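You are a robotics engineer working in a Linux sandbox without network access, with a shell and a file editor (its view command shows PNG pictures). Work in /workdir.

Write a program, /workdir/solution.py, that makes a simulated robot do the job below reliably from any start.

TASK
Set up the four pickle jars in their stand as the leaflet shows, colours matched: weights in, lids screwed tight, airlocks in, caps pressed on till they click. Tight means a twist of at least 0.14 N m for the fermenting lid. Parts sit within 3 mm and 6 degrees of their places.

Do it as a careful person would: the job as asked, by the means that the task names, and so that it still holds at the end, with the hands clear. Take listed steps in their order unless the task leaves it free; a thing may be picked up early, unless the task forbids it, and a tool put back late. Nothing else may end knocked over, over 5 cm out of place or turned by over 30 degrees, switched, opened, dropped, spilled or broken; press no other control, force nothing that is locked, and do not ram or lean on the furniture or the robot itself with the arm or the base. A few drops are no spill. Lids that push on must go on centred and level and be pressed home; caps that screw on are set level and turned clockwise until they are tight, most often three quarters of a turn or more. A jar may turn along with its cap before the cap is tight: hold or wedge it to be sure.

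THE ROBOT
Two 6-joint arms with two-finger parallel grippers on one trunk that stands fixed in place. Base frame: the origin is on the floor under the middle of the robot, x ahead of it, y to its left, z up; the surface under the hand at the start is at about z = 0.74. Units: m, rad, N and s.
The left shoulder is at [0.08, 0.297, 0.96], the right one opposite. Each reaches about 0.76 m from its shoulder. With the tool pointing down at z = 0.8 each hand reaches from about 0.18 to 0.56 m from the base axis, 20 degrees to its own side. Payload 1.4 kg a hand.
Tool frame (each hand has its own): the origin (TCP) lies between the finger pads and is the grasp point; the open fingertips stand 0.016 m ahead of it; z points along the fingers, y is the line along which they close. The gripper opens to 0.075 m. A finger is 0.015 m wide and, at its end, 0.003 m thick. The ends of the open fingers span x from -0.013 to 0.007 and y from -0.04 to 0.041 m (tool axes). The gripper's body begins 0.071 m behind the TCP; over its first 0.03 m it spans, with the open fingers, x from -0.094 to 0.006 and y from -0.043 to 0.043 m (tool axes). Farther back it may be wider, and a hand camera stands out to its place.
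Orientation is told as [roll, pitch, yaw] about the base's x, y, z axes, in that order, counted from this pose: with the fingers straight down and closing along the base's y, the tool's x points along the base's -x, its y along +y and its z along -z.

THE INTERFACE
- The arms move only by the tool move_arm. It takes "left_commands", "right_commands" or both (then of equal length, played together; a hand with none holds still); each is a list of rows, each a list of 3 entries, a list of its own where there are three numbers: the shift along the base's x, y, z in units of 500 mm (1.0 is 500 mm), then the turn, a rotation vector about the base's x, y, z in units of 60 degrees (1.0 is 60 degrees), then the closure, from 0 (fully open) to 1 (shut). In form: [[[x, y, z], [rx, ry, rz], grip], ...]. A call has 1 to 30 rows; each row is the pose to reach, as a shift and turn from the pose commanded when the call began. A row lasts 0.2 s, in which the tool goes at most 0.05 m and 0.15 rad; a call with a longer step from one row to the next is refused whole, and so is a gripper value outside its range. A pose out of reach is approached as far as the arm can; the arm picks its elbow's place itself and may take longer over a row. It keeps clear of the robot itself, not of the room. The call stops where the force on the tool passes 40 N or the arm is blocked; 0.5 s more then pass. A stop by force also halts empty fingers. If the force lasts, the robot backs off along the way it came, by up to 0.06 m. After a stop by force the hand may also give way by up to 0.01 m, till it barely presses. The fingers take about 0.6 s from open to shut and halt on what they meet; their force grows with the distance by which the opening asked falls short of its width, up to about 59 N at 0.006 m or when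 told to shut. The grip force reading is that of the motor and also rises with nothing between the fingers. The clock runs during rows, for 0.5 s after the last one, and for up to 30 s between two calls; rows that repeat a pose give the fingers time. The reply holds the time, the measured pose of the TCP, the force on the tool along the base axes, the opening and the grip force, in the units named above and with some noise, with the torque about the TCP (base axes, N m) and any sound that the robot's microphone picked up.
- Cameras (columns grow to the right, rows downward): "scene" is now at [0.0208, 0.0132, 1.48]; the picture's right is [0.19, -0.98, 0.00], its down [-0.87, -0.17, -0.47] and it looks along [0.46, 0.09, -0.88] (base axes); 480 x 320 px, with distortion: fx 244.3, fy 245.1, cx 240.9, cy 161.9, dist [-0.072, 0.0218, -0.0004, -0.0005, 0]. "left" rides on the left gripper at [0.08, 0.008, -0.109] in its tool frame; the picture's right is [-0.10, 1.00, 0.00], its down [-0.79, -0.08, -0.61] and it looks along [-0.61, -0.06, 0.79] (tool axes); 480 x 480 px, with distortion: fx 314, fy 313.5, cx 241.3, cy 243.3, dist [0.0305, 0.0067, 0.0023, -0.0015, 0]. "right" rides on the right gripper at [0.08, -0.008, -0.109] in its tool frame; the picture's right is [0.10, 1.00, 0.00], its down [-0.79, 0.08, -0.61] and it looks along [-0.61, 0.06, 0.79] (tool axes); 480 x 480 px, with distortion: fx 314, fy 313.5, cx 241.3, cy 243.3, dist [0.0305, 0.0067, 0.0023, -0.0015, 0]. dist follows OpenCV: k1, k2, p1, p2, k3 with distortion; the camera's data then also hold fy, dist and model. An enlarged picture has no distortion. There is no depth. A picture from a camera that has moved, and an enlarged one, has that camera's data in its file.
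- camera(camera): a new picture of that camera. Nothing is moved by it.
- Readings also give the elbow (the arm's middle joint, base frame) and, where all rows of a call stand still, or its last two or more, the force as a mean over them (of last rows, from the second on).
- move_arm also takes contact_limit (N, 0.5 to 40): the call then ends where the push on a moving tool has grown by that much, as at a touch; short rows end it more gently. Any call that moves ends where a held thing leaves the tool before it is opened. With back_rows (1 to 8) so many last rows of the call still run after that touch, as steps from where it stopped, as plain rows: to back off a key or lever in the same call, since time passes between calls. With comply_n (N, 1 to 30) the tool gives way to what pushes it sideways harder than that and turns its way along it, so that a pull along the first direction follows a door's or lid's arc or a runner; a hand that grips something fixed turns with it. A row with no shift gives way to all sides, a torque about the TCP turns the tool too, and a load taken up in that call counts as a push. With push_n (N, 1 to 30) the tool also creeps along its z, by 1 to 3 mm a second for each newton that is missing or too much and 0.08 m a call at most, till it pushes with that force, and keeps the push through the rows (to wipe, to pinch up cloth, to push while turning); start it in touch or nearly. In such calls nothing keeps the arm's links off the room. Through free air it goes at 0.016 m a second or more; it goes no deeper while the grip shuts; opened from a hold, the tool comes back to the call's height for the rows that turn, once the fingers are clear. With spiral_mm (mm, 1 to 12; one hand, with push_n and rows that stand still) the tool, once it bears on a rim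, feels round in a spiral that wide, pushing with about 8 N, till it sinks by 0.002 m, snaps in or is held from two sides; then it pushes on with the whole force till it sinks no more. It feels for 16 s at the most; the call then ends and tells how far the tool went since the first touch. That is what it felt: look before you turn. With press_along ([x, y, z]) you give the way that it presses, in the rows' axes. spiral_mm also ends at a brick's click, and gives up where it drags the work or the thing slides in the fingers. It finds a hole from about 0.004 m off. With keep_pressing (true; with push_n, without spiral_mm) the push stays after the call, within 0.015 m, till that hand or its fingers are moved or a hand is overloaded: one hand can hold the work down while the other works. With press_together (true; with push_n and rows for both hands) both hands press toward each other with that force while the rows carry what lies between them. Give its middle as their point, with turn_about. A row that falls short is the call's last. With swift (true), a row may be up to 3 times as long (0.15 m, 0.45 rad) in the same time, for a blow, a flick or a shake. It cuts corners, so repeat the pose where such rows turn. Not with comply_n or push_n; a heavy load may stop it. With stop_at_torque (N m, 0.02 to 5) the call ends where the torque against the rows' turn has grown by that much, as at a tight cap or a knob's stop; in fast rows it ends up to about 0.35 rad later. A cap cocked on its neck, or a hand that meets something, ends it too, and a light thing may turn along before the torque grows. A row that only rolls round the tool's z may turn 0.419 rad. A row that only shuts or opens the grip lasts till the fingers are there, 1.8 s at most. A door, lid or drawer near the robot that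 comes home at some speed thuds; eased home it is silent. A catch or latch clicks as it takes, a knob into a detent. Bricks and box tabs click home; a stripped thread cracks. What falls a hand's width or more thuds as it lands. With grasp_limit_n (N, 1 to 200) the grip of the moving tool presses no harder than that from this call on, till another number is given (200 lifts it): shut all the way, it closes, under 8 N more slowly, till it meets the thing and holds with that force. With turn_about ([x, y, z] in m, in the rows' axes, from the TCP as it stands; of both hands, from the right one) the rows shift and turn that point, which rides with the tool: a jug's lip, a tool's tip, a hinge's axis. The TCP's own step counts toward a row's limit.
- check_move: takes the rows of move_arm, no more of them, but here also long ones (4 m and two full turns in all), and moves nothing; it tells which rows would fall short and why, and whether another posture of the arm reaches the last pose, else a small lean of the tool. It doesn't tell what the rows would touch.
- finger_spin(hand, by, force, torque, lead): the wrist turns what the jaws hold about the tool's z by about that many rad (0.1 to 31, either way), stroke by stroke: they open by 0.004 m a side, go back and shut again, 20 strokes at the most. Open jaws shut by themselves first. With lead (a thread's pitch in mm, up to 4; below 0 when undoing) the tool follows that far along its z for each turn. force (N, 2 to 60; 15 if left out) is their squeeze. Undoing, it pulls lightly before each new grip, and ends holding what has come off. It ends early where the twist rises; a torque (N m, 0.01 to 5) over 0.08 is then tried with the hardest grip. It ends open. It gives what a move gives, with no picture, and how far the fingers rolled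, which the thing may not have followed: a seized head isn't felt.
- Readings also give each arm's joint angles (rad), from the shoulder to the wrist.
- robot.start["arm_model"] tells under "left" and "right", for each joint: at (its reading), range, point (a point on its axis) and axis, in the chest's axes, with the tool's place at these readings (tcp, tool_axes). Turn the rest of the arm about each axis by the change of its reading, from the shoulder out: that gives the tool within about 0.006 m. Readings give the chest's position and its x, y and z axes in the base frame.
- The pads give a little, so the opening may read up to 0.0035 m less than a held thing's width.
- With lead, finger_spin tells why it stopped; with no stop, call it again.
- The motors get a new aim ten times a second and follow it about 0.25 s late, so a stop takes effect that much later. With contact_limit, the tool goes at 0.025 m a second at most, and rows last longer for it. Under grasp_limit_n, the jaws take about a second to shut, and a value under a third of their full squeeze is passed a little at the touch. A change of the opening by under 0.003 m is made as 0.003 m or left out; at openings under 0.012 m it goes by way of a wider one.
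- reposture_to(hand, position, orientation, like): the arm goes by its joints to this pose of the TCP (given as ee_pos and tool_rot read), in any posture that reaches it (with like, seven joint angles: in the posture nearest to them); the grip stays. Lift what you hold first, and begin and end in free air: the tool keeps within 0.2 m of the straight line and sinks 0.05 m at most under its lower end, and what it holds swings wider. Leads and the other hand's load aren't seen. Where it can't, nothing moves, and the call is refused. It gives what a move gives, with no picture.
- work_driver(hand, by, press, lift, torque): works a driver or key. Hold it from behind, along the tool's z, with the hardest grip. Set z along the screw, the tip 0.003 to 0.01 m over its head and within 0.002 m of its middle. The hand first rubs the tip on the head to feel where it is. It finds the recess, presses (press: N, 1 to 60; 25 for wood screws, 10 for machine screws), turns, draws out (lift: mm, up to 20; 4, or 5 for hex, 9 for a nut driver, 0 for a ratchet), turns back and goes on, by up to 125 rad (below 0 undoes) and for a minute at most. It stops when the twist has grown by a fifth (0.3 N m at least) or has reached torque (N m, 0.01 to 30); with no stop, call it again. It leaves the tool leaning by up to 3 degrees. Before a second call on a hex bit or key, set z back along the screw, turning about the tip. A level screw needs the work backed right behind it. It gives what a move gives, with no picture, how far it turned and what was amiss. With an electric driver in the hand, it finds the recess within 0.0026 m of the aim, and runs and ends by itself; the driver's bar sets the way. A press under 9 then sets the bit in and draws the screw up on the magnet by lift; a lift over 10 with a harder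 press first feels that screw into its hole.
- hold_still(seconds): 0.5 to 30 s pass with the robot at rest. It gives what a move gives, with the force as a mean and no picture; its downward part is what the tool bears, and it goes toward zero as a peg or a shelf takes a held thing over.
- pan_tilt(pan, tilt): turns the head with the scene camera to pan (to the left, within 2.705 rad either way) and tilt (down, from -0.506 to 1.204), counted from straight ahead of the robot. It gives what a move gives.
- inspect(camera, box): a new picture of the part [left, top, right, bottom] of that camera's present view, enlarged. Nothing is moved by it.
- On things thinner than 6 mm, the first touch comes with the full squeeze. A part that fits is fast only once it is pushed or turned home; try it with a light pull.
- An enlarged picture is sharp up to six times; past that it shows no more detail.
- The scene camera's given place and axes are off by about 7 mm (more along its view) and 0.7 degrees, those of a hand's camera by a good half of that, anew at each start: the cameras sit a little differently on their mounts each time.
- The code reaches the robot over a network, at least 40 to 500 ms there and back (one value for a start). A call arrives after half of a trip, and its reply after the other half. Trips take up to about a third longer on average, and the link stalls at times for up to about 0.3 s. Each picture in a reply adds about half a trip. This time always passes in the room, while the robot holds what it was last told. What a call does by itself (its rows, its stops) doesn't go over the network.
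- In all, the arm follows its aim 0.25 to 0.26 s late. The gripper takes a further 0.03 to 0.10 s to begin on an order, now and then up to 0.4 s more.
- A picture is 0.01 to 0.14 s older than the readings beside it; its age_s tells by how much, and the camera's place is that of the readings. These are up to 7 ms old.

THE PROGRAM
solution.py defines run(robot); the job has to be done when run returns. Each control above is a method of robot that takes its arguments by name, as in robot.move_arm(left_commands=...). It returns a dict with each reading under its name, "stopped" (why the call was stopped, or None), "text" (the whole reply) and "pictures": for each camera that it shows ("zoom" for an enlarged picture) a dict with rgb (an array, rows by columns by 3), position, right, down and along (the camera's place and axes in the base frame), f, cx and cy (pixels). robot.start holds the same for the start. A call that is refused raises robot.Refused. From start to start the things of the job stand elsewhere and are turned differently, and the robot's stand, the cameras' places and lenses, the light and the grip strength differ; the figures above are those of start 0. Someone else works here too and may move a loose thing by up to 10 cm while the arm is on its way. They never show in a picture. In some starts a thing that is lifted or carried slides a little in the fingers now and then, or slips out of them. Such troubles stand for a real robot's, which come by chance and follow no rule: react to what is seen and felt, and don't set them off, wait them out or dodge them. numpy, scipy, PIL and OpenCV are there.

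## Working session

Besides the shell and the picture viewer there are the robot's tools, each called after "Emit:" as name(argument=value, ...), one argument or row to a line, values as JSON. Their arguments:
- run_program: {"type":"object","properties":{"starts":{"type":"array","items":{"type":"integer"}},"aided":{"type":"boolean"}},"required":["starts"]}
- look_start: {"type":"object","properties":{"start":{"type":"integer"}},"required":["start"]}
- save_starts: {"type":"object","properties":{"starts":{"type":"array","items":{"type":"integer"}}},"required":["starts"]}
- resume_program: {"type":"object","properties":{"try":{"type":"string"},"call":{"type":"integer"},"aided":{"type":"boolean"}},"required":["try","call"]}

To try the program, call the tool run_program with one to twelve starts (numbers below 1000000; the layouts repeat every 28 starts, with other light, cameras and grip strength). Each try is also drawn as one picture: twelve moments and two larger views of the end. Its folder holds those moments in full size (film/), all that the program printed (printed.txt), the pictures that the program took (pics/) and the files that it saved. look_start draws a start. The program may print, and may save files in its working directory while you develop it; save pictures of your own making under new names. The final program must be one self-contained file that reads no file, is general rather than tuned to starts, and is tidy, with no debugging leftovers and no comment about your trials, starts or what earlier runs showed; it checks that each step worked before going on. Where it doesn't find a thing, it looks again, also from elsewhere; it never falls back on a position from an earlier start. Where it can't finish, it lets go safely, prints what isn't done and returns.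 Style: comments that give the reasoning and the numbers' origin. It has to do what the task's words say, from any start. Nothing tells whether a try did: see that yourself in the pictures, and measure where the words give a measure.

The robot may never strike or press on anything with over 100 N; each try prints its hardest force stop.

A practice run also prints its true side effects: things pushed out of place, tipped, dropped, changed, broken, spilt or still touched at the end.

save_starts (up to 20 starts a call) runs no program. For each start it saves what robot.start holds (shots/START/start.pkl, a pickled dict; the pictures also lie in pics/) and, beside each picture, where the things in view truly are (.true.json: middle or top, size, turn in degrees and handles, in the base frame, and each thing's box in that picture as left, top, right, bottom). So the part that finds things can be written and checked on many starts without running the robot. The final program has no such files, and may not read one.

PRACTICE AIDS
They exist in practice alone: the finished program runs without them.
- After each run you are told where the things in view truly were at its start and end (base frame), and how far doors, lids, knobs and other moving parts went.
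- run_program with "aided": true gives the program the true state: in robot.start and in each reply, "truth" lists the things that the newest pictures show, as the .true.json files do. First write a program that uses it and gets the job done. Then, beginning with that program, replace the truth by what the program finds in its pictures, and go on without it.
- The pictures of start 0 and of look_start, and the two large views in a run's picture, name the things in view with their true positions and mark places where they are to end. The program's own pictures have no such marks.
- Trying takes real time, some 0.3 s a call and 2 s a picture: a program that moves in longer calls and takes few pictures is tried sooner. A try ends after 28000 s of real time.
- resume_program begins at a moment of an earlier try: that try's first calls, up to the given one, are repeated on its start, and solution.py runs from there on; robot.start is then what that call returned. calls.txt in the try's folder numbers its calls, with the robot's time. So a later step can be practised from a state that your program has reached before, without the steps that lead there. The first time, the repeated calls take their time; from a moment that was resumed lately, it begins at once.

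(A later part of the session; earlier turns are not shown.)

```bash
cd /workdir && cat src/i_job.py
```

```text
# ------------------------------------------------------------------------------------------------
# The job.
# ------------------------------------------------------------------------------------------------

# In the leaflet's order. on: what a thing sits on; height: of its foot over that one's; depth: how far below
# the rim that is; loose: how much higher it is let go, or stands until it is home; play: sideways, as a sigma.
Seat = collections.namedtuple("Seat", "on height depth loose play")
SEAT = {"jar": Seat("stand", 0.0105, 0.0155, 0.0, 0.0006), "weight": Seat("jar", 0.069, 0.026, 0.002, 0.0012),
        "lid": Seat("jar", 0.081, 0.014, 0.005, 0.0005), "airlock": Seat("lid", 0.015, 0.011, 0.003, 0.0005),
        "cap": Seat("airlock", 0.0635, 0.0105, 0.002, 0.0005)}
ASIDE = 0.001 * np.array([[0, 0, 0], [0, 0, 0], [1, 0, 0], [-0.5, 0.9, 0], [-0.5, -0.9, 0]])  # where else to try a seat
# The lid needs 0.14 N m. The wrist's friction adds up to 0.09 to the reading, so that is what means nothing.
FREE_TORQUE, TIGHT_TORQUE = 0.11, 0.24
PATIENCE = 12  # mishaps that one step of the leaflet may have
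CRUISE = TABLE_Z + HEIGHT["jar"] + 0.03  # an empty hand passes over whatever may have been moved into its way

# Views of the table: distance, inward bearing and height of the tool, its turn and its lean (degrees).
TOUR = ((0.30, 40, 0.97, 0, 3), (0.38, 45, 0.95, -30, 15), (0.33, 5, 0.96, 30, 0), (0.25, -10, 0.94, 0, -3),
        (0.36, -30, 0.95, 10, 5), (0.44, 10, 0.94, 0, 25))


def parked(arm):
    """High, and drawn back to its own side, an arm hides nothing from the head."""
    return from_polar(arm, [0.26, (-25 if arm.hand == "right" else 40) * DEG, 1.16, 0, 0, -45 * DEG])


class Job:
    def __init__(self, robot):
        self.robot, self.world = robot, World(robot, Arm)
        self.planner = Planner(self.world)
        self.doubted = None  # the thing that is being worked on
        self.mapped = self.sure = False  # whether the room has been seen at all, and since the last mishap
        self.wary = True  # whether a neighbour that seems to be gone is a reason to look round

    @property
    def troubles(self):
        return Mishap, self.robot.Refused, np.linalg.LinAlgError, cv2.error

    # Looking round.

    def travel(self, arm, goal):
        held = arm.held
        load = held.local(envelope(held.kind)) if held else np.zeros((0, 3))
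        width = max(arm.width, (1 - arm.closure) * FULL_WIDTH)
        path = find_path(Room(self.world), arm, arm.tool, goal, width, load)
        if path is None:
            raise NoWay(f"the {arm.hand} arm finds no free way")
        if path:
            arm.follow(arm.paced(path, 0.15))

    def park(self, arms):
        for arm in arms:
            if norm(arm.tool.p - parked(arm).p) > 0.05:
                self.travel(arm, parked(arm))

    def begin(self):
        """The first look. The head then stays as it is: its pictures are enlarged instead."""
        world = self.world
        self.park(world.arms.values())
        if world.head is None:
            world.read(self.robot.pan_tilt(pan=0.0, tilt=0.95))
            world.head = Head(world.belief, self.robot.camera(camera="scene")["pictures"]["scene"])
        picture = world.panorama()
        world.map_room(picture)
        world.find_stand(picture)
        world.observe(picture, world.head)
        world.search([picture])
        world.find_rack(picture)
        world.observe(picture, world.head)
        self.tour(picture)
        self.mapped = True

    def tour(self, panorama):
        """Views from many postures show what the head can't see, and how each arm differs from its readings."""
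        world, pictures = self.world, [panorama]
        for arm in world.arms.values():
            side, first = SIDE[arm.hand], len(pictures)
            for out, bearing, height, turn, tilt in TOUR:
                try:
                    self.travel(arm, from_polar(arm, [out, side * bearing * DEG, height, side * turn * DEG, 0, -tilt * DEG]))
                except NoWay:
                    continue
                pictures.append(world.through_hand(arm))
                if len(pictures) <= first + 3:
                    world.align(pictures[-1], arm)
                world.observe(pictures[-1], arm, most=12)
            self.park([arm])
        for picture in pictures:
            if world.stand.local is None:
                world.find_stand(picture)
        world.review(pictures)
        world.search(pictures)
        trace("missing", [str(thing) for thing in world.things if thing.local is None])

    def survey(self):
        """With both arms out of the way, check all that is known and look for what is not."""
        world = self.world
        self.park(world.arms.values())
        picture = world.panorama()
        world.find_stand(picture)
        verdicts, lost = world.observe(picture, world.head), []
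        for thing in sorted(world.parts(), key=lambda thing: list(SEAT).index(thing.kind)):
            verdict = verdicts.get(thing)
            if not thing.holder and (verdict is False or thing.parent in lost or (thing is self.doubted and not verdict)):
                lost.append(thing)
        trace("LOST", [(str(thing), thing.pose.p, verdicts.get(thing)) for thing in lost])
        seats = {thing: (thing.local, thing.parent, thing.seat, thing.fast) for thing in lost if thing.seat}
        for thing in lost:
            thing.forget()
        world.search([picture])
        for thing, state in seats.items():  # what was in its place is only given up if it shows elsewhere
            if thing.local is None and (state[1].seat or state[1] is world.stand):
                thing.local, thing.parent, thing.seat, thing.fast = state
        world.observe(picture, world.head)
        if len(world.known()) < len(world.things) and not any(arm.held for arm in world.arms.values()):
            self.tour(picture)
        self.wary, self.doubted = bool(lost), None
        trace("missing", [str(thing) for thing in world.things if thing.local is None])

    def look(self, arm, things, zoom=None):
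        """Measure these things, and others near, with the hand's camera and the head's. Verdicts by thing."""
        world = self.world
        verdicts = world.observe(world.through_hand(arm), arm, things, most=7)
        if zoom:
            picture = world.through_head(things[-1].middle, zoom)
            for thing, verdict in world.observe(picture, world.head, things, most=6).items():
                if verdict or verdicts.get(thing) is None:
                    verdicts[thing] = verdict
        check(things)
        return verdicts

    # Choosing what to do next.

    def done(self, kind, colour):
        thing = self.world.seated(kind, colour)
        return thing is not None and (thing.fast or kind not in ("lid", "cap"))

    def seat_pose(self, kind, colour):
        seat = SEAT[kind]
        return Pose(self.world.seated(seat.on, colour).pose([POCKET_X[colour] * (kind == "jar"), 0, seat.height]))

    def standoff(self, thing, colour):
        return thing.pose.p - self.seat_pose(thing.kind, colour).p

    def open_places(self, kind):
        """The colours at which all that comes before this kind is done, and this one is not."""
        earlier = list(SEAT)[:list(SEAT).index(kind)]
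        return [colour for colour in COLOURS if all(self.done(each, colour) for each in earlier) and not self.done(kind, colour)]

    def moves(self, kind):
        """What could be moved next, the best first: the thing, the colour of its place, and the leg or None."""
        world, planner = self.world, self.planner
        held = [arm.held for arm in world.arms.values() if arm.held]
        for thing in [] if held else planner.hemmed_in(kind):
            yield thing, None, planner.aside(thing) or planner.rake(thing)
        for thing in held:  # after two mishaps in one grip, a fresh grip is the better way on
            if planner.distrust(thing, thing.holder.grasp) > 1:
                yield thing, None, planner.aside(thing)
        loose = [thing for thing in held or world.known() if thing.kind == kind and thing.seat is None]
        goals = {colour: self.seat_pose(kind, colour) for colour in self.open_places(kind)}
        rooms = {colour: Room(world, world.stack(colour)) for colour in goals}
        grasps = {thing: planner.all_grasps(thing) for thing in loose}
        starts = {thing: planner.starts(thing, grasps[thing]) for thing in loose}
        pairs = [(thing, colour) for thing in loose for colour in goals if thing.colour in (None, colour) and starts[thing]]

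        def ends(among, colour):
            return planner.choices([grasp for grasp in among if grasp.firm], rooms[colour], goals[colour])

        legs = {(thing, colour): planner.direct(starts[thing], ends(starts[thing], colour), goals[colour]) for thing, colour in pairs}
        direct = [pair for pair in pairs if legs[pair]]

        def urgency(pair):  # first serve what has the fewest other partners
            return min(sum(other[i] is pair[i] for other in direct) for i in (0, 1)), min(leg.cost for leg in legs[pair])

        for thing, colour in sorted(direct, key=urgency):
            yield thing, colour, planner.cheapest(thing, legs[thing, colour])
        for thing, colour in pairs:
            yield thing, colour, planner.cheapest(thing, planner.indirect(thing, grasps[thing], starts[thing], ends(grasps[thing], colour)))
        for other in held or [other for thing in loose for other in planner.in_the_way(thing)]:
            yield other, None, planner.aside(other)
        for thing in loose:
            yield thing, None, planner.rake(thing)

    def touch(self, thing, grasp, tool):
        """Set the shut fingertips on a thing's top."""
        arm = grasp.arm
        self.approach(thing, grasp, tool.moved(UP * 0.006))
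        arm.point, arm.sounds = grasp.point, ""
        arm.shift(-UP * 0.006, free=False)
        arm.sink(5.0)

    def rake(self, thing, leg):
        arm, shift = leg.grasp.arm, leg.put.p - leg.pick.p
        self.touch(thing, leg.grasp, leg.pick)
        arm.glide(arm.tool.moved(shift), 0.006, push=5.0, free=False)
        arm.press(0.0)
        thing.put(thing.pose.moved(shift), sliding(thing.kind, thing.pose, 0.008))
        self.withdraw(thing, leg.grasp)

    # Taking and letting go.

    def approach(self, thing, grasp, tool):
        """Bring the open fingers round a thing, as tool is to it now; it may be moved meanwhile."""
        arm, planned, rise = grasp.arm, thing.pose, grasp.rise(thing.pose)
        self.park(other for other in self.world.arms.values() if other is not arm)
        arm.closure = 1 - grasp.hold.opening / FULL_WIDTH

        def at(height):
            if is_lying(planned):
                return (thing.pose @ planned.inv() @ tool).moved(UP * height)
            return tool.moved(thing.pose.p - planned.p + UP * height)

        high = next((height for height in np.linspace(max(rise, CRUISE - tool.p[2]), rise, 6)
                     if arm.posture_for(at(height), 0.0) is not None), rise)
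        self.travel(arm, at(high))
        for other, verdict in self.confirm(arm, thing, 3).items():
            if verdict is False and self.wary and other.seat is None and norm(other.middle - thing.middle) < 0.2:
                raise Mishap(f"the {other} is not where it was")
        if high > rise + 0.03:
            arm.glide(at(rise), 0.02)
            self.confirm(arm, thing)
        arm.glide(at(rise))
        arm.glide(at(0.0))
        self.confirm(arm, thing)
        arm.settle(Pose(), at(0.0), 0.0015)

    def confirm(self, arm, thing, zoom=None):
        verdicts = self.look(arm, [thing], zoom)
        if not verdicts.get(thing) and not zoom:
            verdicts = self.look(arm, [thing], 5)
        if not verdicts.get(thing):
            raise Mishap(f"the {thing} is not where it should be")
        return verdicts

    def take(self, thing, grasp):
        arm, hold = grasp.arm, grasp.hold
        arm.grip(hold.force)
        if abs(arm.width - hold.width) > 0.005:
            raise Mishap(f"the grip on the {thing} is {arm.width * 1000:.0f} mm wide")
        local = arm.tool.inv() @ thing.pose  # the pads centre it, and set its axis square to their travel
        local = Pose(local.p, rot(swing(local.z, local.z * [1, 0, 1])) @ local.R)
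        local.p[1] = 0.0
        axes = both(arm.tool.R)
        doubt = axes @ np.diag(np.square([0.001, 0.0003, 0.001, 0.4 * DEG, DEG, 0.4 * DEG])) @ axes.T
        thing.put(arm.tool @ local, doubt, arm)
        arm.held, arm.grasp, arm.load, arm.point = thing, grasp, hold.load, local(UP * HEIGHT[thing.kind] / 2)

    def release(self, arm):
        """Let go of the held thing, which is in its seat or on the table."""
        thing, pose = arm.held, arm.held.pose
        arm.load = 0.0
        arm.press(0.0)
        arm.open_to(HOLD[thing.kind].width + (0.008 if thing.kind == "weight" else 0.02))
        arm.held = None
        if thing.seat:
            self.assume_seated(thing)
        else:
            pose = lying(thing.middle, np.arctan2(*pose.z[1::-1]), thing.kind) if is_lying(pose) else Pose(np.r_[pose.p[:2], TABLE_Z])
            thing.leave(pose, sliding(thing.kind, pose, 0.002))

    def assume_seated(self, thing):
        seat = SEAT[thing.kind]
        unsure = seat.loose * (thing.kind in ("lid", "cap"))  # pictures have to tell how far down these are
        thing.put(self.seat_pose(thing.kind, thing.seat).moved(UP * unsure / 2), spread(seat.play, 0.0004 + unsure / 2, (0.3 + 300 * unsure) * DEG),
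                  self.world.seated(seat.on, thing.seat))

    def withdraw(self, thing, grasp):
        """Lift the hand off a thing, and see that it has stayed."""
        grasp.arm.shift(UP * (grasp.rise(thing.pose) + 0.01))
        if thing.seat and thing.kind in ("jar", "weight"):
            if self.look(grasp.arm, [thing], 6).get(thing) is False:
                raise Mishap(f"the {thing} has not stayed in its place")
        else:
            self.confirm(grasp.arm, thing, 6)
        trace("REP seated", thing, thing.seat and (self.standoff(thing, thing.seat) * 1e3).round(1), round(np.arccos(min(1.0, thing.local.z[2])) / DEG, 1))

    def tool_for(self, thing, pose, like):
        """The tool's pose, turned as little as can be from like, that gives the held thing this pose."""
        R = rot(swing(like.R @ thing.local.z, pose.z)) @ like.R
        return Pose(pose.p - R @ thing.local.p, R)

    def set_down(self, thing, leg):
        arm = thing.holder
        self.travel(arm, self.tool_for(thing, leg.pose, leg.put).moved(UP * 0.03))
        self.confirm(arm, thing, 3)
        arm.glide(self.tool_for(thing, leg.pose, leg.put), 0.006, free=False)
        arm.press(2.0)

    # Fitting.

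    def sight(self, thing, colour, zoom):
        """Measure the held thing against what it goes into."""
        below, stand = self.world.seated(SEAT[thing.kind].on, colour), self.world.stand
        verdicts = self.look(thing.holder, list(dict.fromkeys([stand, below, thing])), zoom)
        if verdicts.get(thing) is False or abs(thing.holder.width - HOLD[thing.kind].width) > 0.005:
            raise Mishap(f"the {thing} is not seen in the hand")
        if not verdicts.get(below) and not verdicts.get(stand):
            raise Mishap(f"the {below} is not where it was")

    def insert(self, thing, colour, leg):
        """Lower the held thing into its seat. If it stays on the rim, lift it, measure anew and try again."""
        arm, seat = thing.holder, SEAT[thing.kind]

        def over(gap):
            tool = self.tool_for(thing, self.seat_pose(thing.kind, colour), leg.put)
            if arm.posture_for(tool, 0.08) is None:
                raise Mishap(f"the {thing} sits too far askew in the fingers")
            return tool.moved(UP * gap)

        self.travel(arm, over(seat.depth + 0.03))
        self.sight(thing, colour, 4)
        for aside in ASIDE:
            arm.glide(over(seat.depth + 0.008))
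            self.sight(thing, colour, 6)
            arm.settle(thing.local, (over(seat.depth + 0.003) @ thing.local).moved(aside), 0.0005)
            check([thing])
            arm.glide(over(seat.loose).moved(aside), 0.004, free=False)
            trace("REP down", thing, (self.standoff(thing, colour) * 1e3).round(1))
            if thing.kind != "weight":
                arm.sink(4.0)
            trace("REP sunk", thing, (self.standoff(thing, colour) * 1e3).round(1))
            if self.standoff(thing, colour)[2] < (seat.depth + seat.loose) / 2:
                thing.seat = colour
                return
            arm.press(0.0)
        raise Mishap(f"the {thing} does not go in")

    def centre(self, weight):
        """The jar leaves a weight 3 mm of play, so it is let go in the very middle."""
        arm = weight.holder
        arm.settle(weight.local, Pose(self.seat_pose("weight", weight.seat)(UP * SEAT["weight"].loose), weight.pose.R), 0.0005, 0.0015)
        trace("REP centred", (self.standoff(weight, weight.seat) * 1e3).round(1))

    def twist(self, arm, axis, angle, push):
        """Turn the tool clockwise about an upright axis, while its push down grows to so many newtons.
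        A push that would count as a blocked arm is eased again before the turn ends."""
        level = arm.tool
        if arm.held:
            pose = arm.held.pose
            level = level.turned_about(pose.p, swing(pose.z, UP)).moved((axis - pose.p) * [1, 1, 0])
        count = int(np.ceil(max(abs(angle) / (4.5 * DEG), abs(push - arm.push) / 3 + 2)))
        pushes = np.minimum(push, arm.push + 3.0 * np.arange(1, count + 1))
        pushes = np.r_[pushes, np.arange(push - 3, arm.most_push() - 3, -3.0)]
        turns = np.linspace(0, -angle, len(pushes) + 1)[1:]
        arm.follow([level.turned_about(axis, UP * turn) for turn in turns], push=pushes, free=False)

    def click(self, cap):
        """Press a cap home with the shut fingertips. A still arm that pushes so hard would count as blocked,
        so the hand turns to and fro a little."""
        grasp, tool = self.planner.pressing(cap)
        arm = grasp.arm
        trace("PLAN click", grasp)
        self.planner.tried.append((cap, grasp))
        self.touch(cap, grasp, tool)
        for i, push in enumerate((10.0, 14.0, 18.0, 22.0, 26.0, 29.0)):
            try:
                self.twist(arm, cap.pose.p, (-1) ** i * 12 * DEG, push)
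            finally:
                cap.fast = arm.heard_click()
            trace("REP click", push, ((arm.tool(grasp.point) - cap.pose(UP * HEIGHT["cap"])) * 1e3).round(1), arm.force, arm.sounds)
            if cap.fast:
                break
        arm.press(0.0)
        self.assume_seated(cap)
        self.withdraw(cap, grasp)
        # A cap that stays silent under the full push twice, and is seen to be down, was home already.
        cap.fast |= self.planner.tries(cap) > 1 and self.standoff(cap, cap.seat)[2] < 0.001
        if not cap.fast:
            raise Mishap("the cap has not clicked")

    def strokes(self, lid, grasp, headings):
        """Each time it is asked, leaves the lid gripped at the first of these headings."""
        arm = grasp.arm
        self.approach(lid, grasp, grasp.tool(Pose(lid.pose.p), headings[0]))
        while True:
            self.take(lid, grasp)
            arm.press(6.0)
            yield
            arm.follow([grasp.tool(Pose(lid.pose.p), heading) for heading in headings[::-1]])
            self.confirm(arm, lid)
            arm.settle(Pose(), grasp.tool(Pose(lid.pose.p), headings[0]), 0.002)

    def screw(self, lid):
        """Turn the lid, stroke by stroke. The jar would turn along, so at the end it is wedged into its pocket
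        by a push on the lid: each newton down holds about 0.011 N m, and a slant presses it to the wall too."""
        jar, (grasp, headings) = self.world.seated("jar", lid.seat), self.planner.turning(lid)
        arm, start, torques = grasp.arm, lid.turned, [0.0]
        trace("PLAN screw", grasp, len(headings))
        self.planner.tried.append((lid, grasp))
        for _ in self.strokes(lid, grasp, headings):
            left = headings[0] - headings[-1]
            while left > 12 * DEG and not lid.fast:
                snug = sum(torque > FREE_TORQUE for torque in torques)
                angle, push = min(left, (20 if snug else 45) * DEG), 10.0
                if snug or lid.turned > 4 * np.pi:
                    arm.slant = 0.25 * (lid.turned > np.pi)  # so little tips no jar; the lid must be in its thread
                    push = min(28.0, 19.0 + 1.5 * snug, arm.most_push())
                self.twist(arm, jar.pose.p, angle, push)
                left, lid.turned = left - angle, lid.turned + angle
                torques.append(arm.torque[2])
                trace("REP turn", round(lid.turned / DEG), round(arm.push, 1), arm.torque[2], (self.standoff(lid, lid.seat) * 1e3).round(1))
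                lid.fast = min(torques[-2:]) > TIGHT_TORQUE
            self.release(arm)
            if lid.fast:
                break
            if lid.turned > start + 6 * np.pi:
                raise Mishap(f"the {lid} does not get tight")
        self.assume_seated(jar)
        self.withdraw(lid, grasp)
        # The thread is about 1.3 turns long. A lid that jams much sooner, and stands high, is cocked.
        if lid.turned < 300 * DEG and self.standoff(lid, lid.seat)[2] > 0.002:
            self.unscrew(lid, grasp, headings[::-1])
            raise Mishap(f"the {lid} was cocked")

    def unscrew(self, lid, grasp, headings):
        """Turn a lid back to a quarter turn before its start, where it drops level again."""
        axis, stroke = self.world.seated("jar", lid.seat).pose.p, headings[-1] - headings[0]
        for _ in self.strokes(lid, grasp, headings):
            self.twist(grasp.arm, axis, -stroke, min(20.0, grasp.arm.most_push()) if lid.fast else 4.0)
            self.release(grasp.arm)
            lid.fast, lid.turned = False, lid.turned - stroke
            if lid.turned < -np.pi / 2:
                break

    def step(self, kind):
        """One carry, or the finishing of a thing that is loosely in its place."""
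        if self.world.stand.local is None:
            raise NoWay("the stand is not found")
        for colour in self.open_places(kind):
            self.doubted = self.world.seated(kind, colour)
            if self.doubted:
                return self.screw(self.doubted) if kind == "lid" else self.click(self.doubted)
        move = next((move for move in self.moves(kind) if move[2]), None)
        if move is None:
            raise NoWay(f"no {kind} is found that can be brought to its place")
        self.carry(*move)

    def carry(self, thing, colour, leg):
        trace("PLAN", thing, thing.pose.p, colour, leg.grasp, leg.grasp.firm, round(leg.cost, 2), leg.final)
        arm, self.doubted = leg.grasp.arm, thing
        self.planner.tried.append((thing, leg.grasp))
        if leg.grasp.hold in TOUCH.values():
            return self.rake(thing, leg)
        if not arm.held:
            self.approach(thing, leg.grasp, leg.pick)
            self.take(thing, leg.grasp)
            arm.shift(UP * LIFT)
            self.confirm(arm, thing)
        if leg.final:
            arm.sounds, thing.turned = "", 0.0
            self.insert(thing, colour, leg)
            if thing.kind == "weight":
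                self.centre(thing)
            elif thing.kind == "airlock":
                arm.sink(9.0)
            thing.fast = thing.kind == "cap" and arm.heard_click()
        else:
            self.set_down(thing, leg)
        self.release(arm)
        self.withdraw(thing, leg.grasp)

    def recover(self):
        """Get the hands clear, and see how things stand."""
        self.get_clear()
        if self.mapped:
            self.survey()
        else:
            self.begin()
        self.sure = True

    def get_clear(self):
        """After a mishap: let go of what is seated or badly held, and lift the hands."""
        for arm in self.world.arms.values():
            thing = arm.held
            if thing and thing.seat:
                self.release(arm)
            elif thing and abs(arm.width - HOLD[thing.kind].width) > 0.005:
                arm.held, arm.load = None, 0.0
                thing.forget()
            if not arm.held and arm.closure == 1 and arm.width > 0.003:
                arm.open_to(arm.width + 0.012)  # only a little, since the fingers may be within a jar
            top = max([CRUISE] + [block_of(other).top + 0.03 for other in self.world.known()
                                  if other.holder is None and block_of(other).outside(arm.tool.p) < 0.02])
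            if arm.tool.p[2] < top:
                arm.shift(UP * (top - arm.tool.p[2]), free=arm.aim_known)
            arm.find_aim()

    def stage(self, kind):
        """One step of the leaflet. After a mishap the job goes on from what it then sees."""
        mishaps = 0
        for _ in range(40):
            if not self.open_places(kind) or mishaps > PATIENCE:
                break
            try:
                if not self.sure:
                    self.recover()
                else:
                    self.step(kind)
                    self.planner.tried.clear()
                    self.wary, self.doubted = True, None
            except self.troubles as trouble:
                trace("MISHAP", trouble)
                print(f"{trouble}; looking again")
                mishaps, self.sure = mishaps + (3 if isinstance(trouble, NoWay) else 1), False
            snapshot(self)

    def finish(self):
        """Put down whatever is still in a hand, draw the arms back, and look the result over."""
        for _ in range(3):
            try:
                self.get_clear()
                for thing in [arm.held for arm in self.world.arms.values() if arm.held]:
                    leg = self.planner.aside(thing)
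                    if leg:
                        self.carry(thing, None, leg)
                return self.recover()
            except self.troubles as trouble:
                print(trouble)

    def undone(self):
        return [f"{colour} {kind}" for kind in SEAT for colour in COLOURS if not self.done(kind, colour)]


def run(robot):
    job = Job(robot)
    for _ in range(2):  # a second pass takes up what the last look found wanting
        for kind in SEAT:
            job.stage(kind)
        job.finish()
        if not job.undone():
            print("All four jars are set up.")
            return
    print("Not done:", ", ".join(job.undone()))
```

```bash
cd /workdir && cat src/h_plan.py
```

```text
# ------------------------------------------------------------------------------------------------
# Planning: which hand takes a thing and how, by way of which free places, and along which path.
# ------------------------------------------------------------------------------------------------

# height: of the grip on the thing; depth: from the fingertip back to the grip; width: what is
# gripped; opening: of the fingers round it; force: of the grip (N); load: the thing's weight (N).
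Hold = collections.namedtuple("Hold", "height depth width opening force load tilts")
HOLD = {"jar": Hold(0.070, 0.016, 0.056, 0.075, 45, 2.4, range(10, 71, 10)),
        "weight": Hold(0.0185, 0.007, 0.014, 0.032, 20, 0.3, range(10, 56, 5)),
        "lid": Hold(0.0105, 0.008, 0.060, 0.075, 30, 0.1, range(10, 56, 5)),
        "airlock": Hold(0.060, 0.012, 0.030, 0.048, 12, 0.1, range(10, 76, 5)),
        "cap": Hold(0.0095, 0.007, 0.036, 0.052, 15, 0.0, range(10, 56, 5))}
# The shut fingertips on a flat thing's top.
TOUCH = {kind: Hold(HEIGHT[kind], 0.0, 0.0, 0.0, 0, 0.0, range(10, 56, 5)) for kind in ("weight", "lid", "cap")}
# With the fingers' very ends, and higher up, a hand reaches farther: heights and depths of such grips.
STRETCH = {"jar": [(0.072, 0.012)], "weight": [(0.0195, 0.004)], "lid": [(0.012, 0.004)],
           "airlock": [(0.068, 0.005), (0.07, 0.0)], "cap": [(0.0105, 0.004)]}
HEADINGS = sorted(np.arange(-105, 106, 15) * DEG, key=abs)  # of the lean, from straight away from the shoulder
SIDEWAYS = np.array([0, 10, -10, 20, -20]) * DEG  # about the axis of a thing that lies on its side
NEAR, WIDE = 0.004, 0.015  # m kept from other things: at a grasp, and on the way
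STACK_TOP = {"jar": 0.105, "weight": 0.105, "lid": 0.108, "airlock": 0.18, "cap": 0.185}  # in the stand, over the table
LIFT = 0.03  # a thing is first lifted this far, and looked at
REGRASP = 3.0  # the cost of setting a thing down on the way, against that of awkward poses
# The robot itself, with the margin that it keeps: the plate, and the arms' feet on it.
TRUNK = [Block((0.08, 0), 0, (0.095, 0.43), 0.87)] + [Block(yaw_axis(hand), 0, (0, 0), 1.0, 0.07) for hand in SIDE]


class Room:
    """All that a hand must keep clear of, but for the things that it is working on."""

    def __init__(self, world, without=(), extra=()):
        table = world.table
        corners = table.middle + (lattice((-1, 1), (-1, 1), [0])[:, :2] * table.half) @ about(2, table.heading)[:2, :2].T
        walls = [Block((0.5, np.sort(corners[:, 1])[1] - 1.025), 0, (2, 1), 3.0),
                 Block((np.sort(corners[:, 0])[2] + 1.0, 0), 0, (1, 2), 3.0)]
        self.blocks = [block_of(thing) for thing in world.known() if thing.holder is None and thing not in without]
        self.blocks += [*filter(None, (world.leaflet, world.rack)), *TRUNK, *walls, *extra]
        self.middle, self.half, self.top, self.radius, heading = (
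            np.array([getattr(block, name) for block in self.blocks]) for name in ("middle", "half", "top", "radius", "heading"))
        self.cos, self.sin = np.cos(heading), np.sin(heading)

    def distances(self, points):
        x, y = points[:, :1] - self.middle[:, 0], points[:, 1:2] - self.middle[:, 1]
        u, v = np.abs(x * self.cos + y * self.sin) - self.half[:, 0], np.abs(y * self.cos - x * self.sin) - self.half[:, 1]
        flat = np.hypot(np.maximum(u, 0), np.maximum(v, 0)) + np.minimum(np.maximum(u, v), 0) - self.radius
        over = points[:, 2:] - self.top
        return (np.hypot(np.maximum(flat, 0), np.maximum(over, 0)) + np.minimum(np.maximum(flat, over), 0)).min(1)

    def clearance(self, arm, tool, width, load=np.zeros((0, 3)), slack=0.0):
        """How far the hand, and the points of its load, stay from all else; -1 if out of reach."""
        posture = arm.posture_for(tool, slack)
        if posture is None:
            return -1.0
        links = np.vstack([arm.base(posture.points[2:5]), tool([-0.044, 0, -0.12])])
        bulk = tool(np.vstack([BODY, CAMERA, BRACKET]))
        distances = self.distances(np.vstack([links, bulk, tool(np.vstack([fingers(round(width, 3)), load]))]))
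        return min(distances[:4].min() - LINK_RADIUS, distances[4:].min(), bulk[:, 2].min() - TABLE_Z)


@functools.lru_cache(None)
def fingers(width):
    return np.vstack([finger_points(width, side) for side in (1, -1)])


class Grasp:
    """A hand's hold on a round thing. The fingers close square to its axis and lean from it by tilt.
    Only a firm hold is good for fitting; the others just bring a thing to a better place."""

    def __init__(self, arm, kind, tilt, hold, firm=True, roll=0.0):
        self.arm, self.kind, self.tilt, self.hold, self.firm = arm, kind, tilt, hold, firm
        self.point = np.array([0.004, 0, 0.016]) + hold.depth * np.array([-0.3, 0, -0.95])  # up the finger's middle
        R = leaning(0.0, tilt) @ about(2, roll)
        self.hand = Pose(UP * hold.height - R @ self.point, R)  # the tool in the thing's frame, at heading 0

    def __repr__(self):
        return f"{self.arm.hand} {self.tilt / DEG:.0f}"

    def as_held(self):
        """The same hold, as the thing truly sits in the fingers."""
        held, hand = copy.copy(self), self.arm.held.local.inv()
        held.hand = Pose(R=about(2, np.arctan2(*hand.R[:2, 1]))) @ hand
        return held

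    def tool(self, pose, heading):
        return Pose(pose.p, (pose.R if is_lying(pose) else EYE) @ about(2, heading)) @ self.hand

    def rise(self, pose):
        """How far above the grasp the fingertips pass over the thing, with 12 mm to spare."""
        top = RADIUS[self.kind] if is_lying(pose) else HEIGHT[self.kind] - self.hold.height
        return top + self.hold.depth + 0.012

    def best(self, room, pose):
        """The cost and the tool's pose of the best way to have this hold on a thing at pose."""
        offset = pose.p - yaw_axis(self.arm.hand)
        away = np.pi * (self.tilt < 0) if is_lying(pose) else np.arctan2(offset[1], offset[0])
        best, slack = (np.inf, None), 0.0 if self.firm else 0.03
        for turn in SIDEWAYS if is_lying(pose) else HEADINGS:
            tool = self.tool(pose, away + turn)
            # Least awkward: the wrist right over the grip (at 10 degrees), and little sway in it.
            cost = ((np.arccos(-tool.z[2]) - 10 * DEG) / (50 * DEG)) ** 2 + (turn / (70 * DEG)) ** 2
            cost += 0 if self.firm else 3 - 200 * min(self.hold.depth, 0.005)
            if cost > best[0] or tool(fingers(self.hold.opening))[:, 2].min() < TABLE_Z - 0.001:
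                continue
            gap = min(room.clearance(self.arm, tool, self.hold.opening, slack=slack), 0.03)
            if gap > NEAR and room.clearance(self.arm, tool.moved(UP * self.rise(pose)), self.hold.opening, slack=slack) > NEAR:
                cost += (0.007 / gap) ** 2 + min(4.0, (0.4 / (self.arm.posture_for(tool, slack).q[2] - 0.2)) ** 2)
                best = min(best, (cost, tool), key=lambda each: each[0])
        return best

    def sweep(self, room, pose):
        """The widest run of headings, the anticlockwise end first, through which this hold can turn a thing."""
        offset = pose.p - yaw_axis(self.arm.hand)
        headings = np.arctan2(offset[1], offset[0]) + np.arange(90, -91, -5) * DEG
        free = [room.clearance(self.arm, tool, self.hold.opening, slack=-0.1) > 0.008
                and self.arm.posture_for(tool.moved(UP * (self.rise(pose) + 0.01)), 0.0) is not None
                for tool in (self.tool(pose, heading) for heading in headings)]
        runs = [[heading for heading, _ in run] for ok, run in itertools.groupby(zip(headings, free), lambda each: each[1]) if ok]
        return max(runs, key=len, default=[])


def polar(arm, tool):
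    """A tool's pose as distance, bearing and height about the arm's yaw axis, and three angles."""
    offset = tool.p - yaw_axis(arm.hand)
    bearing = np.arctan2(offset[1], offset[0])
    angles = Rotation.from_matrix(about(2, -bearing) @ tool.R @ TOOL_DOWN).as_euler("ZXY")
    return np.r_[norm(offset[:2]), bearing, tool.p[2], angles]


def from_polar(arm, values):
    out, bearing, height, heading, roll, pitch = values
    return Pose(yaw_axis(arm.hand) * [1, 1, 0] + about(2, bearing) @ [out, 0, height],
                about(2, bearing + heading) @ about(0, roll) @ about(1, pitch) @ TOOL_DOWN)


def find_path(room, arm, start, goal, width, load):
    """Tool poses, a row each: up, round the yaw axis (which keeps a load upright) and down. Or None."""
    def steps(a, b, pace):
        return max(norm(np.r_[b[0] - a[0], (b[1] - a[1]) * max(a[0], b[0]), b[2] - a[2]]) / pace,
                   norm(b[3:] - a[3:] + [b[1] - a[1], 0, 0]) / (3 * pace))

    def clear(a, b, least):
        count = int(steps(a, b, 0.012)) + 2
        return all(room.clearance(arm, from_polar(arm, a + part * (b - a)), width, load, 0.055) > least
                   for part in np.linspace(0, 1, count)[:0:-1])

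    def exits(tool, height):
        """Where the tool can rise to. Far out it has to draw in, or to lean more, to get higher."""
        end, least = polar(arm, tool), min(WIDE, max(room.clearance(arm, tool, width, load, 0.055), 0.0) - 0.003)
        overs = (np.r_[max(end[0] - pull, min(end[0], 0.25)), end[1], max(end[2], height), end[3:5], end[5] - lean * DEG]
                 for lean in (0, 10, 20) for pull in (0, 0.015, 0.04, 0.1, 0.2))
        return list(itertools.islice((over for over in overs if clear(end, over, least)), 3))

    for height in min(start.p[2], goal.p[2]) + np.arange(0.01, 0.33, 0.03):
        for over in itertools.product(exits(start, height), exits(goal, height)):
            if clear(*over, WIDE - 0.0031):
                corners = [polar(arm, start), *over, polar(arm, goal)]
                return [from_polar(arm, a + part * (b - a)) for a, b in zip(corners, corners[1:]) if steps(a, b, 1) > 1e-4
                        for part in eased(steps(a, b, 0.03))]
    return None


# One carry: the tool's pose at each end, where the thing is to be then, and whether that is its place.
Leg = collections.namedtuple("Leg", "cost grasp pick put pose final")


class Planner:
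    def __init__(self, world):
        self.world = world
        self.tried = []  # things and grasps since the last step that went well
        self.vetted = {}  # where each thing lay when it was found to stay within reach

    def distrust(self, thing, grasp):
        return sum(other is thing and used.arm is grasp.arm and abs(used.tilt - grasp.tilt) < 8 * DEG for other, used in self.tried)

    def tries(self, thing):
        return sum(other is thing for other, _ in self.tried)

    def grasps(self, kind, hold=None, **options):
        hold = hold or HOLD[kind]
        return [Grasp(arm, kind, tilt * DEG, hold, **options) for arm in self.world.arms.values() for tilt in hold.tilts]

    def all_grasps(self, thing):
        """The usual holds on a thing, those at full stretch, and any others that its state calls for."""
        kind, usual = thing.kind, HOLD[thing.kind]
        grasps = self.grasps(kind)
        for height, depth in STRETCH[kind]:
            tilts = usual.tilts[-1] + np.array([-5, -2.5, 0, 1.5])
            grasps += self.grasps(kind, usual._replace(height=height, depth=depth, tilts=tuple(tilts)), firm=False)
        if is_lying(thing.pose):  # it is gripped from above, so the lean from its axis is near a right angle
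            tilts = tuple(side * tilt for side in (1, -1) for tilt in range(30, 151, 15))
            for height in (usual.height, 0.55 * HEIGHT[kind]):
                grasps += self.grasps(kind, usual._replace(height=height, depth=0.007, tilts=tilts), firm=False)
        if thing.holder:
            thing.holder.grasp = thing.holder.grasp.as_held()
            grasps.append(thing.holder.grasp)
        return grasps

    def choices(self, grasps, room, pose):
        found = {grasp: grasp.best(room, pose) for grasp in grasps}
        return {grasp: each for grasp, each in found.items() if each[1] is not None}

    def starts(self, thing, grasps):
        """The ways to take a thing, or the one in which it is held."""
        if thing.holder:
            return {thing.holder.grasp: (0.0, thing.holder.tool)}
        found = self.choices(grasps, Room(self.world, [thing]), thing.pose)
        return {grasp: (cost + 0.5 * self.distrust(thing, grasp), tool) for grasp, (cost, tool) in found.items()}

    def cheapest(self, thing, legs):
        """The cheapest of these legs for which there is a way, or None."""
        room = Room(self.world, [thing])
        for leg in sorted(legs, key=lambda leg: leg.cost)[:8]:
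            load = (leg.pick.inv() @ thing.pose)(envelope(thing.kind))
            start = leg.pick if thing.holder else leg.pick.moved(UP * LIFT)
            if find_path(room, leg.grasp.arm, start, leg.put.moved(UP * 0.045), leg.grasp.hold.width, load) is not None:
                return leg
        return None

    def later_room(self, thing):
        """The room when this thing's turn comes: the earlier kinds are off the table and in the stand."""
        kinds, world = list(STACK_TOP), self.world
        gone = [other for kind in kinds[:kinds.index(thing.kind) + 1] for other in world.known(kind)]
        stacks = [Block(world.stand.pose([x, 0, 0]), 0, (0, 0), TABLE_Z + top, RADIUS[kind])
                  for x in POCKET_X.values() for kind, top in list(STACK_TOP.items())[:kinds.index(thing.kind) + 1]]
        return Room(world, gone, stacks)

    def hemmed_in(self, kind):
        """Things of later kinds that could not be taken any more from behind the filled stand."""
        kinds = list(STACK_TOP)
        for thing in (thing for later in kinds[kinds.index(kind) + 1:] for thing in self.world.known(later)):
            if thing.seat is None and norm(self.vetted.get(thing, 0) - thing.pose.p) > 0.01:
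                if self.choices(self.all_grasps(thing), self.later_room(thing), thing.pose):
                    self.vetted[thing] = thing.pose.p
                else:
                    yield thing

    def in_the_way(self, thing):
        """Loose neighbours without which a thing could be taken."""
        grasps = self.all_grasps(thing)
        return [other for other in self.world.parts() if other is not thing and other.seat is None
                and norm(other.middle - thing.middle) < 0.25 and self.choices(grasps, Room(self.world, [thing, other]), thing.pose)]

    def rake(self, thing):
        """A flat thing that can't be gripped is drawn, under the shut fingertips, to where it can be.
        With the camera rolled aside they reach 35 mm farther than a grip."""
        if thing.kind not in TOUCH or thing.holder or is_lying(thing.pose):
            return None
        room, grasps, legs = Room(self.world, [thing]), self.grasps(thing.kind), []
        tips = [grasp for roll in (-90, 0, 90) for grasp in self.grasps(thing.kind, TOUCH[thing.kind], roll=roll * DEG)]
        starts = self.starts(thing, tips)
        for heading in np.arange(90, 271, 30) * DEG:
            shifts = np.outer(np.arange(0.01, 0.13, 0.01), about(2, heading)[:, 0])
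            shifts = list(itertools.takewhile(lambda shift: room.distances(thing.pose.p + shift[None]) > RADIUS[thing.kind] + NEAR, shifts))
            # It is drawn 10 mm farther than it has to be, since it may slip.
            enough = next((i + 2 for i, shift in enumerate(shifts[:-1]) if self.choices(grasps, room, thing.pose.moved(shift))), 0)
            for grasp, (cost, tool) in starts.items() if enough else []:
                if all(room.clearance(grasp.arm, tool.moved(shift), 0.0) > NEAR for shift in shifts[:enough]):
                    shift = shifts[enough - 1]
                    legs.append(Leg(cost + 20 * norm(shift), grasp, tool, tool.moved(shift), thing.pose.moved(shift), False))
        return min(legs, key=lambda leg: leg.cost, default=None)

    def turning(self, lid):
        """A grasp that can turn a seated lid by long strokes, and their headings. Upright, it can push harder."""
        room = Room(self.world, self.world.stack(lid.seat))
        sweeps = {grasp: grasp.sweep(room, Pose(lid.pose.p)) for grasp in self.grasps("lid")}
        merits = {grasp: min(len(sweep), 26) - grasp.tilt / (2 * DEG) - 10 * self.distrust(lid, grasp)
                  for grasp, sweep in sweeps.items() if len(sweep) >= 6}
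        if not merits:
            raise NoWay(f"no hand has room to turn the {lid}")
        grasp = max(merits, key=merits.get)
        return grasp, sweeps[grasp]

    def pressing(self, cap):
        """A way to set the shut fingertips on a seated cap, and the tool's pose."""
        found = self.choices(self.grasps("cap", TOUCH["cap"]), Room(self.world, self.world.stack(cap.seat)), cap.pose)
        if not found:
            raise NoWay("no hand has room to press the cap")
        grasp = min(found, key=lambda grasp: found[grasp][0] + 0.5 * self.distrust(cap, grasp))
        return grasp, found[grasp][1]

    def aside(self, thing):
        """A carry to a free place from which the thing can be taken in its turn."""
        grasps, room, later = self.all_grasps(thing), Room(self.world, [thing]), self.later_room(thing)
        starts, legs = self.starts(thing, grasps), []
        for pose in self.free_places(thing, room) if starts else []:
            rest = min((cost for cost, _ in self.choices(grasps, later, pose).values()), default=None)
            if rest is not None and (thing.holder or norm(pose.p - thing.pose.p) > 0.06):
                legs += [Leg(starts[grasp][0] + cost + rest, grasp, starts[grasp][1], tool, pose, False)
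                         for grasp, (cost, tool) in self.choices(starts, room, pose).items()]
        return self.cheapest(thing, legs)

    def free_places(self, thing, room):
        """Poses on bare table, well apart, the roomiest and handiest first."""
        points = lattice(np.arange(0.26, 0.66, 0.015), np.arange(-0.45, 0.46, 0.015), [TABLE_Z])
        size = HEIGHT[thing.kind] / 2 if is_lying(thing.pose) else RADIUS[thing.kind]
        gaps = np.minimum(room.distances(points), -self.world.table.outside(points)) - size
        merit = np.minimum(gaps, 0.06) - 0.1 * np.linalg.norm(points[:, :2] - (0.36, 0), axis=1)
        places = []
        for point in points[[i for i in np.argsort(-merit) if gaps[i] > 0.018]]:
            if len(places) < 14 and all(norm(point - other) > 0.055 for other in places):
                places.append(point)
        poses = [Pose(point) for point in places]
        if is_lying(thing.pose):
            poses += [lying(point, heading, thing.kind) for point in places[:6] for heading in np.arange(0, 360, 45) * DEG]
        return poses

    def direct(self, starts, ends, goal):
        return [Leg(starts[grasp][0] + cost, grasp, starts[grasp][1], tool, goal, True)
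                for grasp, (cost, tool) in ends.items() if grasp in starts]

    def indirect(self, thing, grasps, starts, ends):
        """First legs of the ways that set the thing down once or twice."""
        room = Room(self.world, [thing])
        places = [(pose, self.choices(grasps, room, pose)) for pose in self.free_places(thing, room)]
        onward = {grasp: cost for grasp, (cost, _) in ends.items()}  # with this grasp, what is left to pay
        legs = []
        for _ in range(2):
            later = dict(onward)
            for pose, holds in places:
                rest = REGRASP + min((cost + onward.get(grasp, np.inf) for grasp, (cost, _) in holds.items()), default=np.inf)
                for grasp, (cost, tool) in holds.items():
                    later[grasp] = min(later.get(grasp, np.inf), cost + rest)
                    if grasp in starts and rest < np.inf:
                        legs.append(Leg(starts[grasp][0] + cost + rest, grasp, starts[grasp][1], tool, pose, False))
            if legs:
                break
            onward = later
        return legs
```

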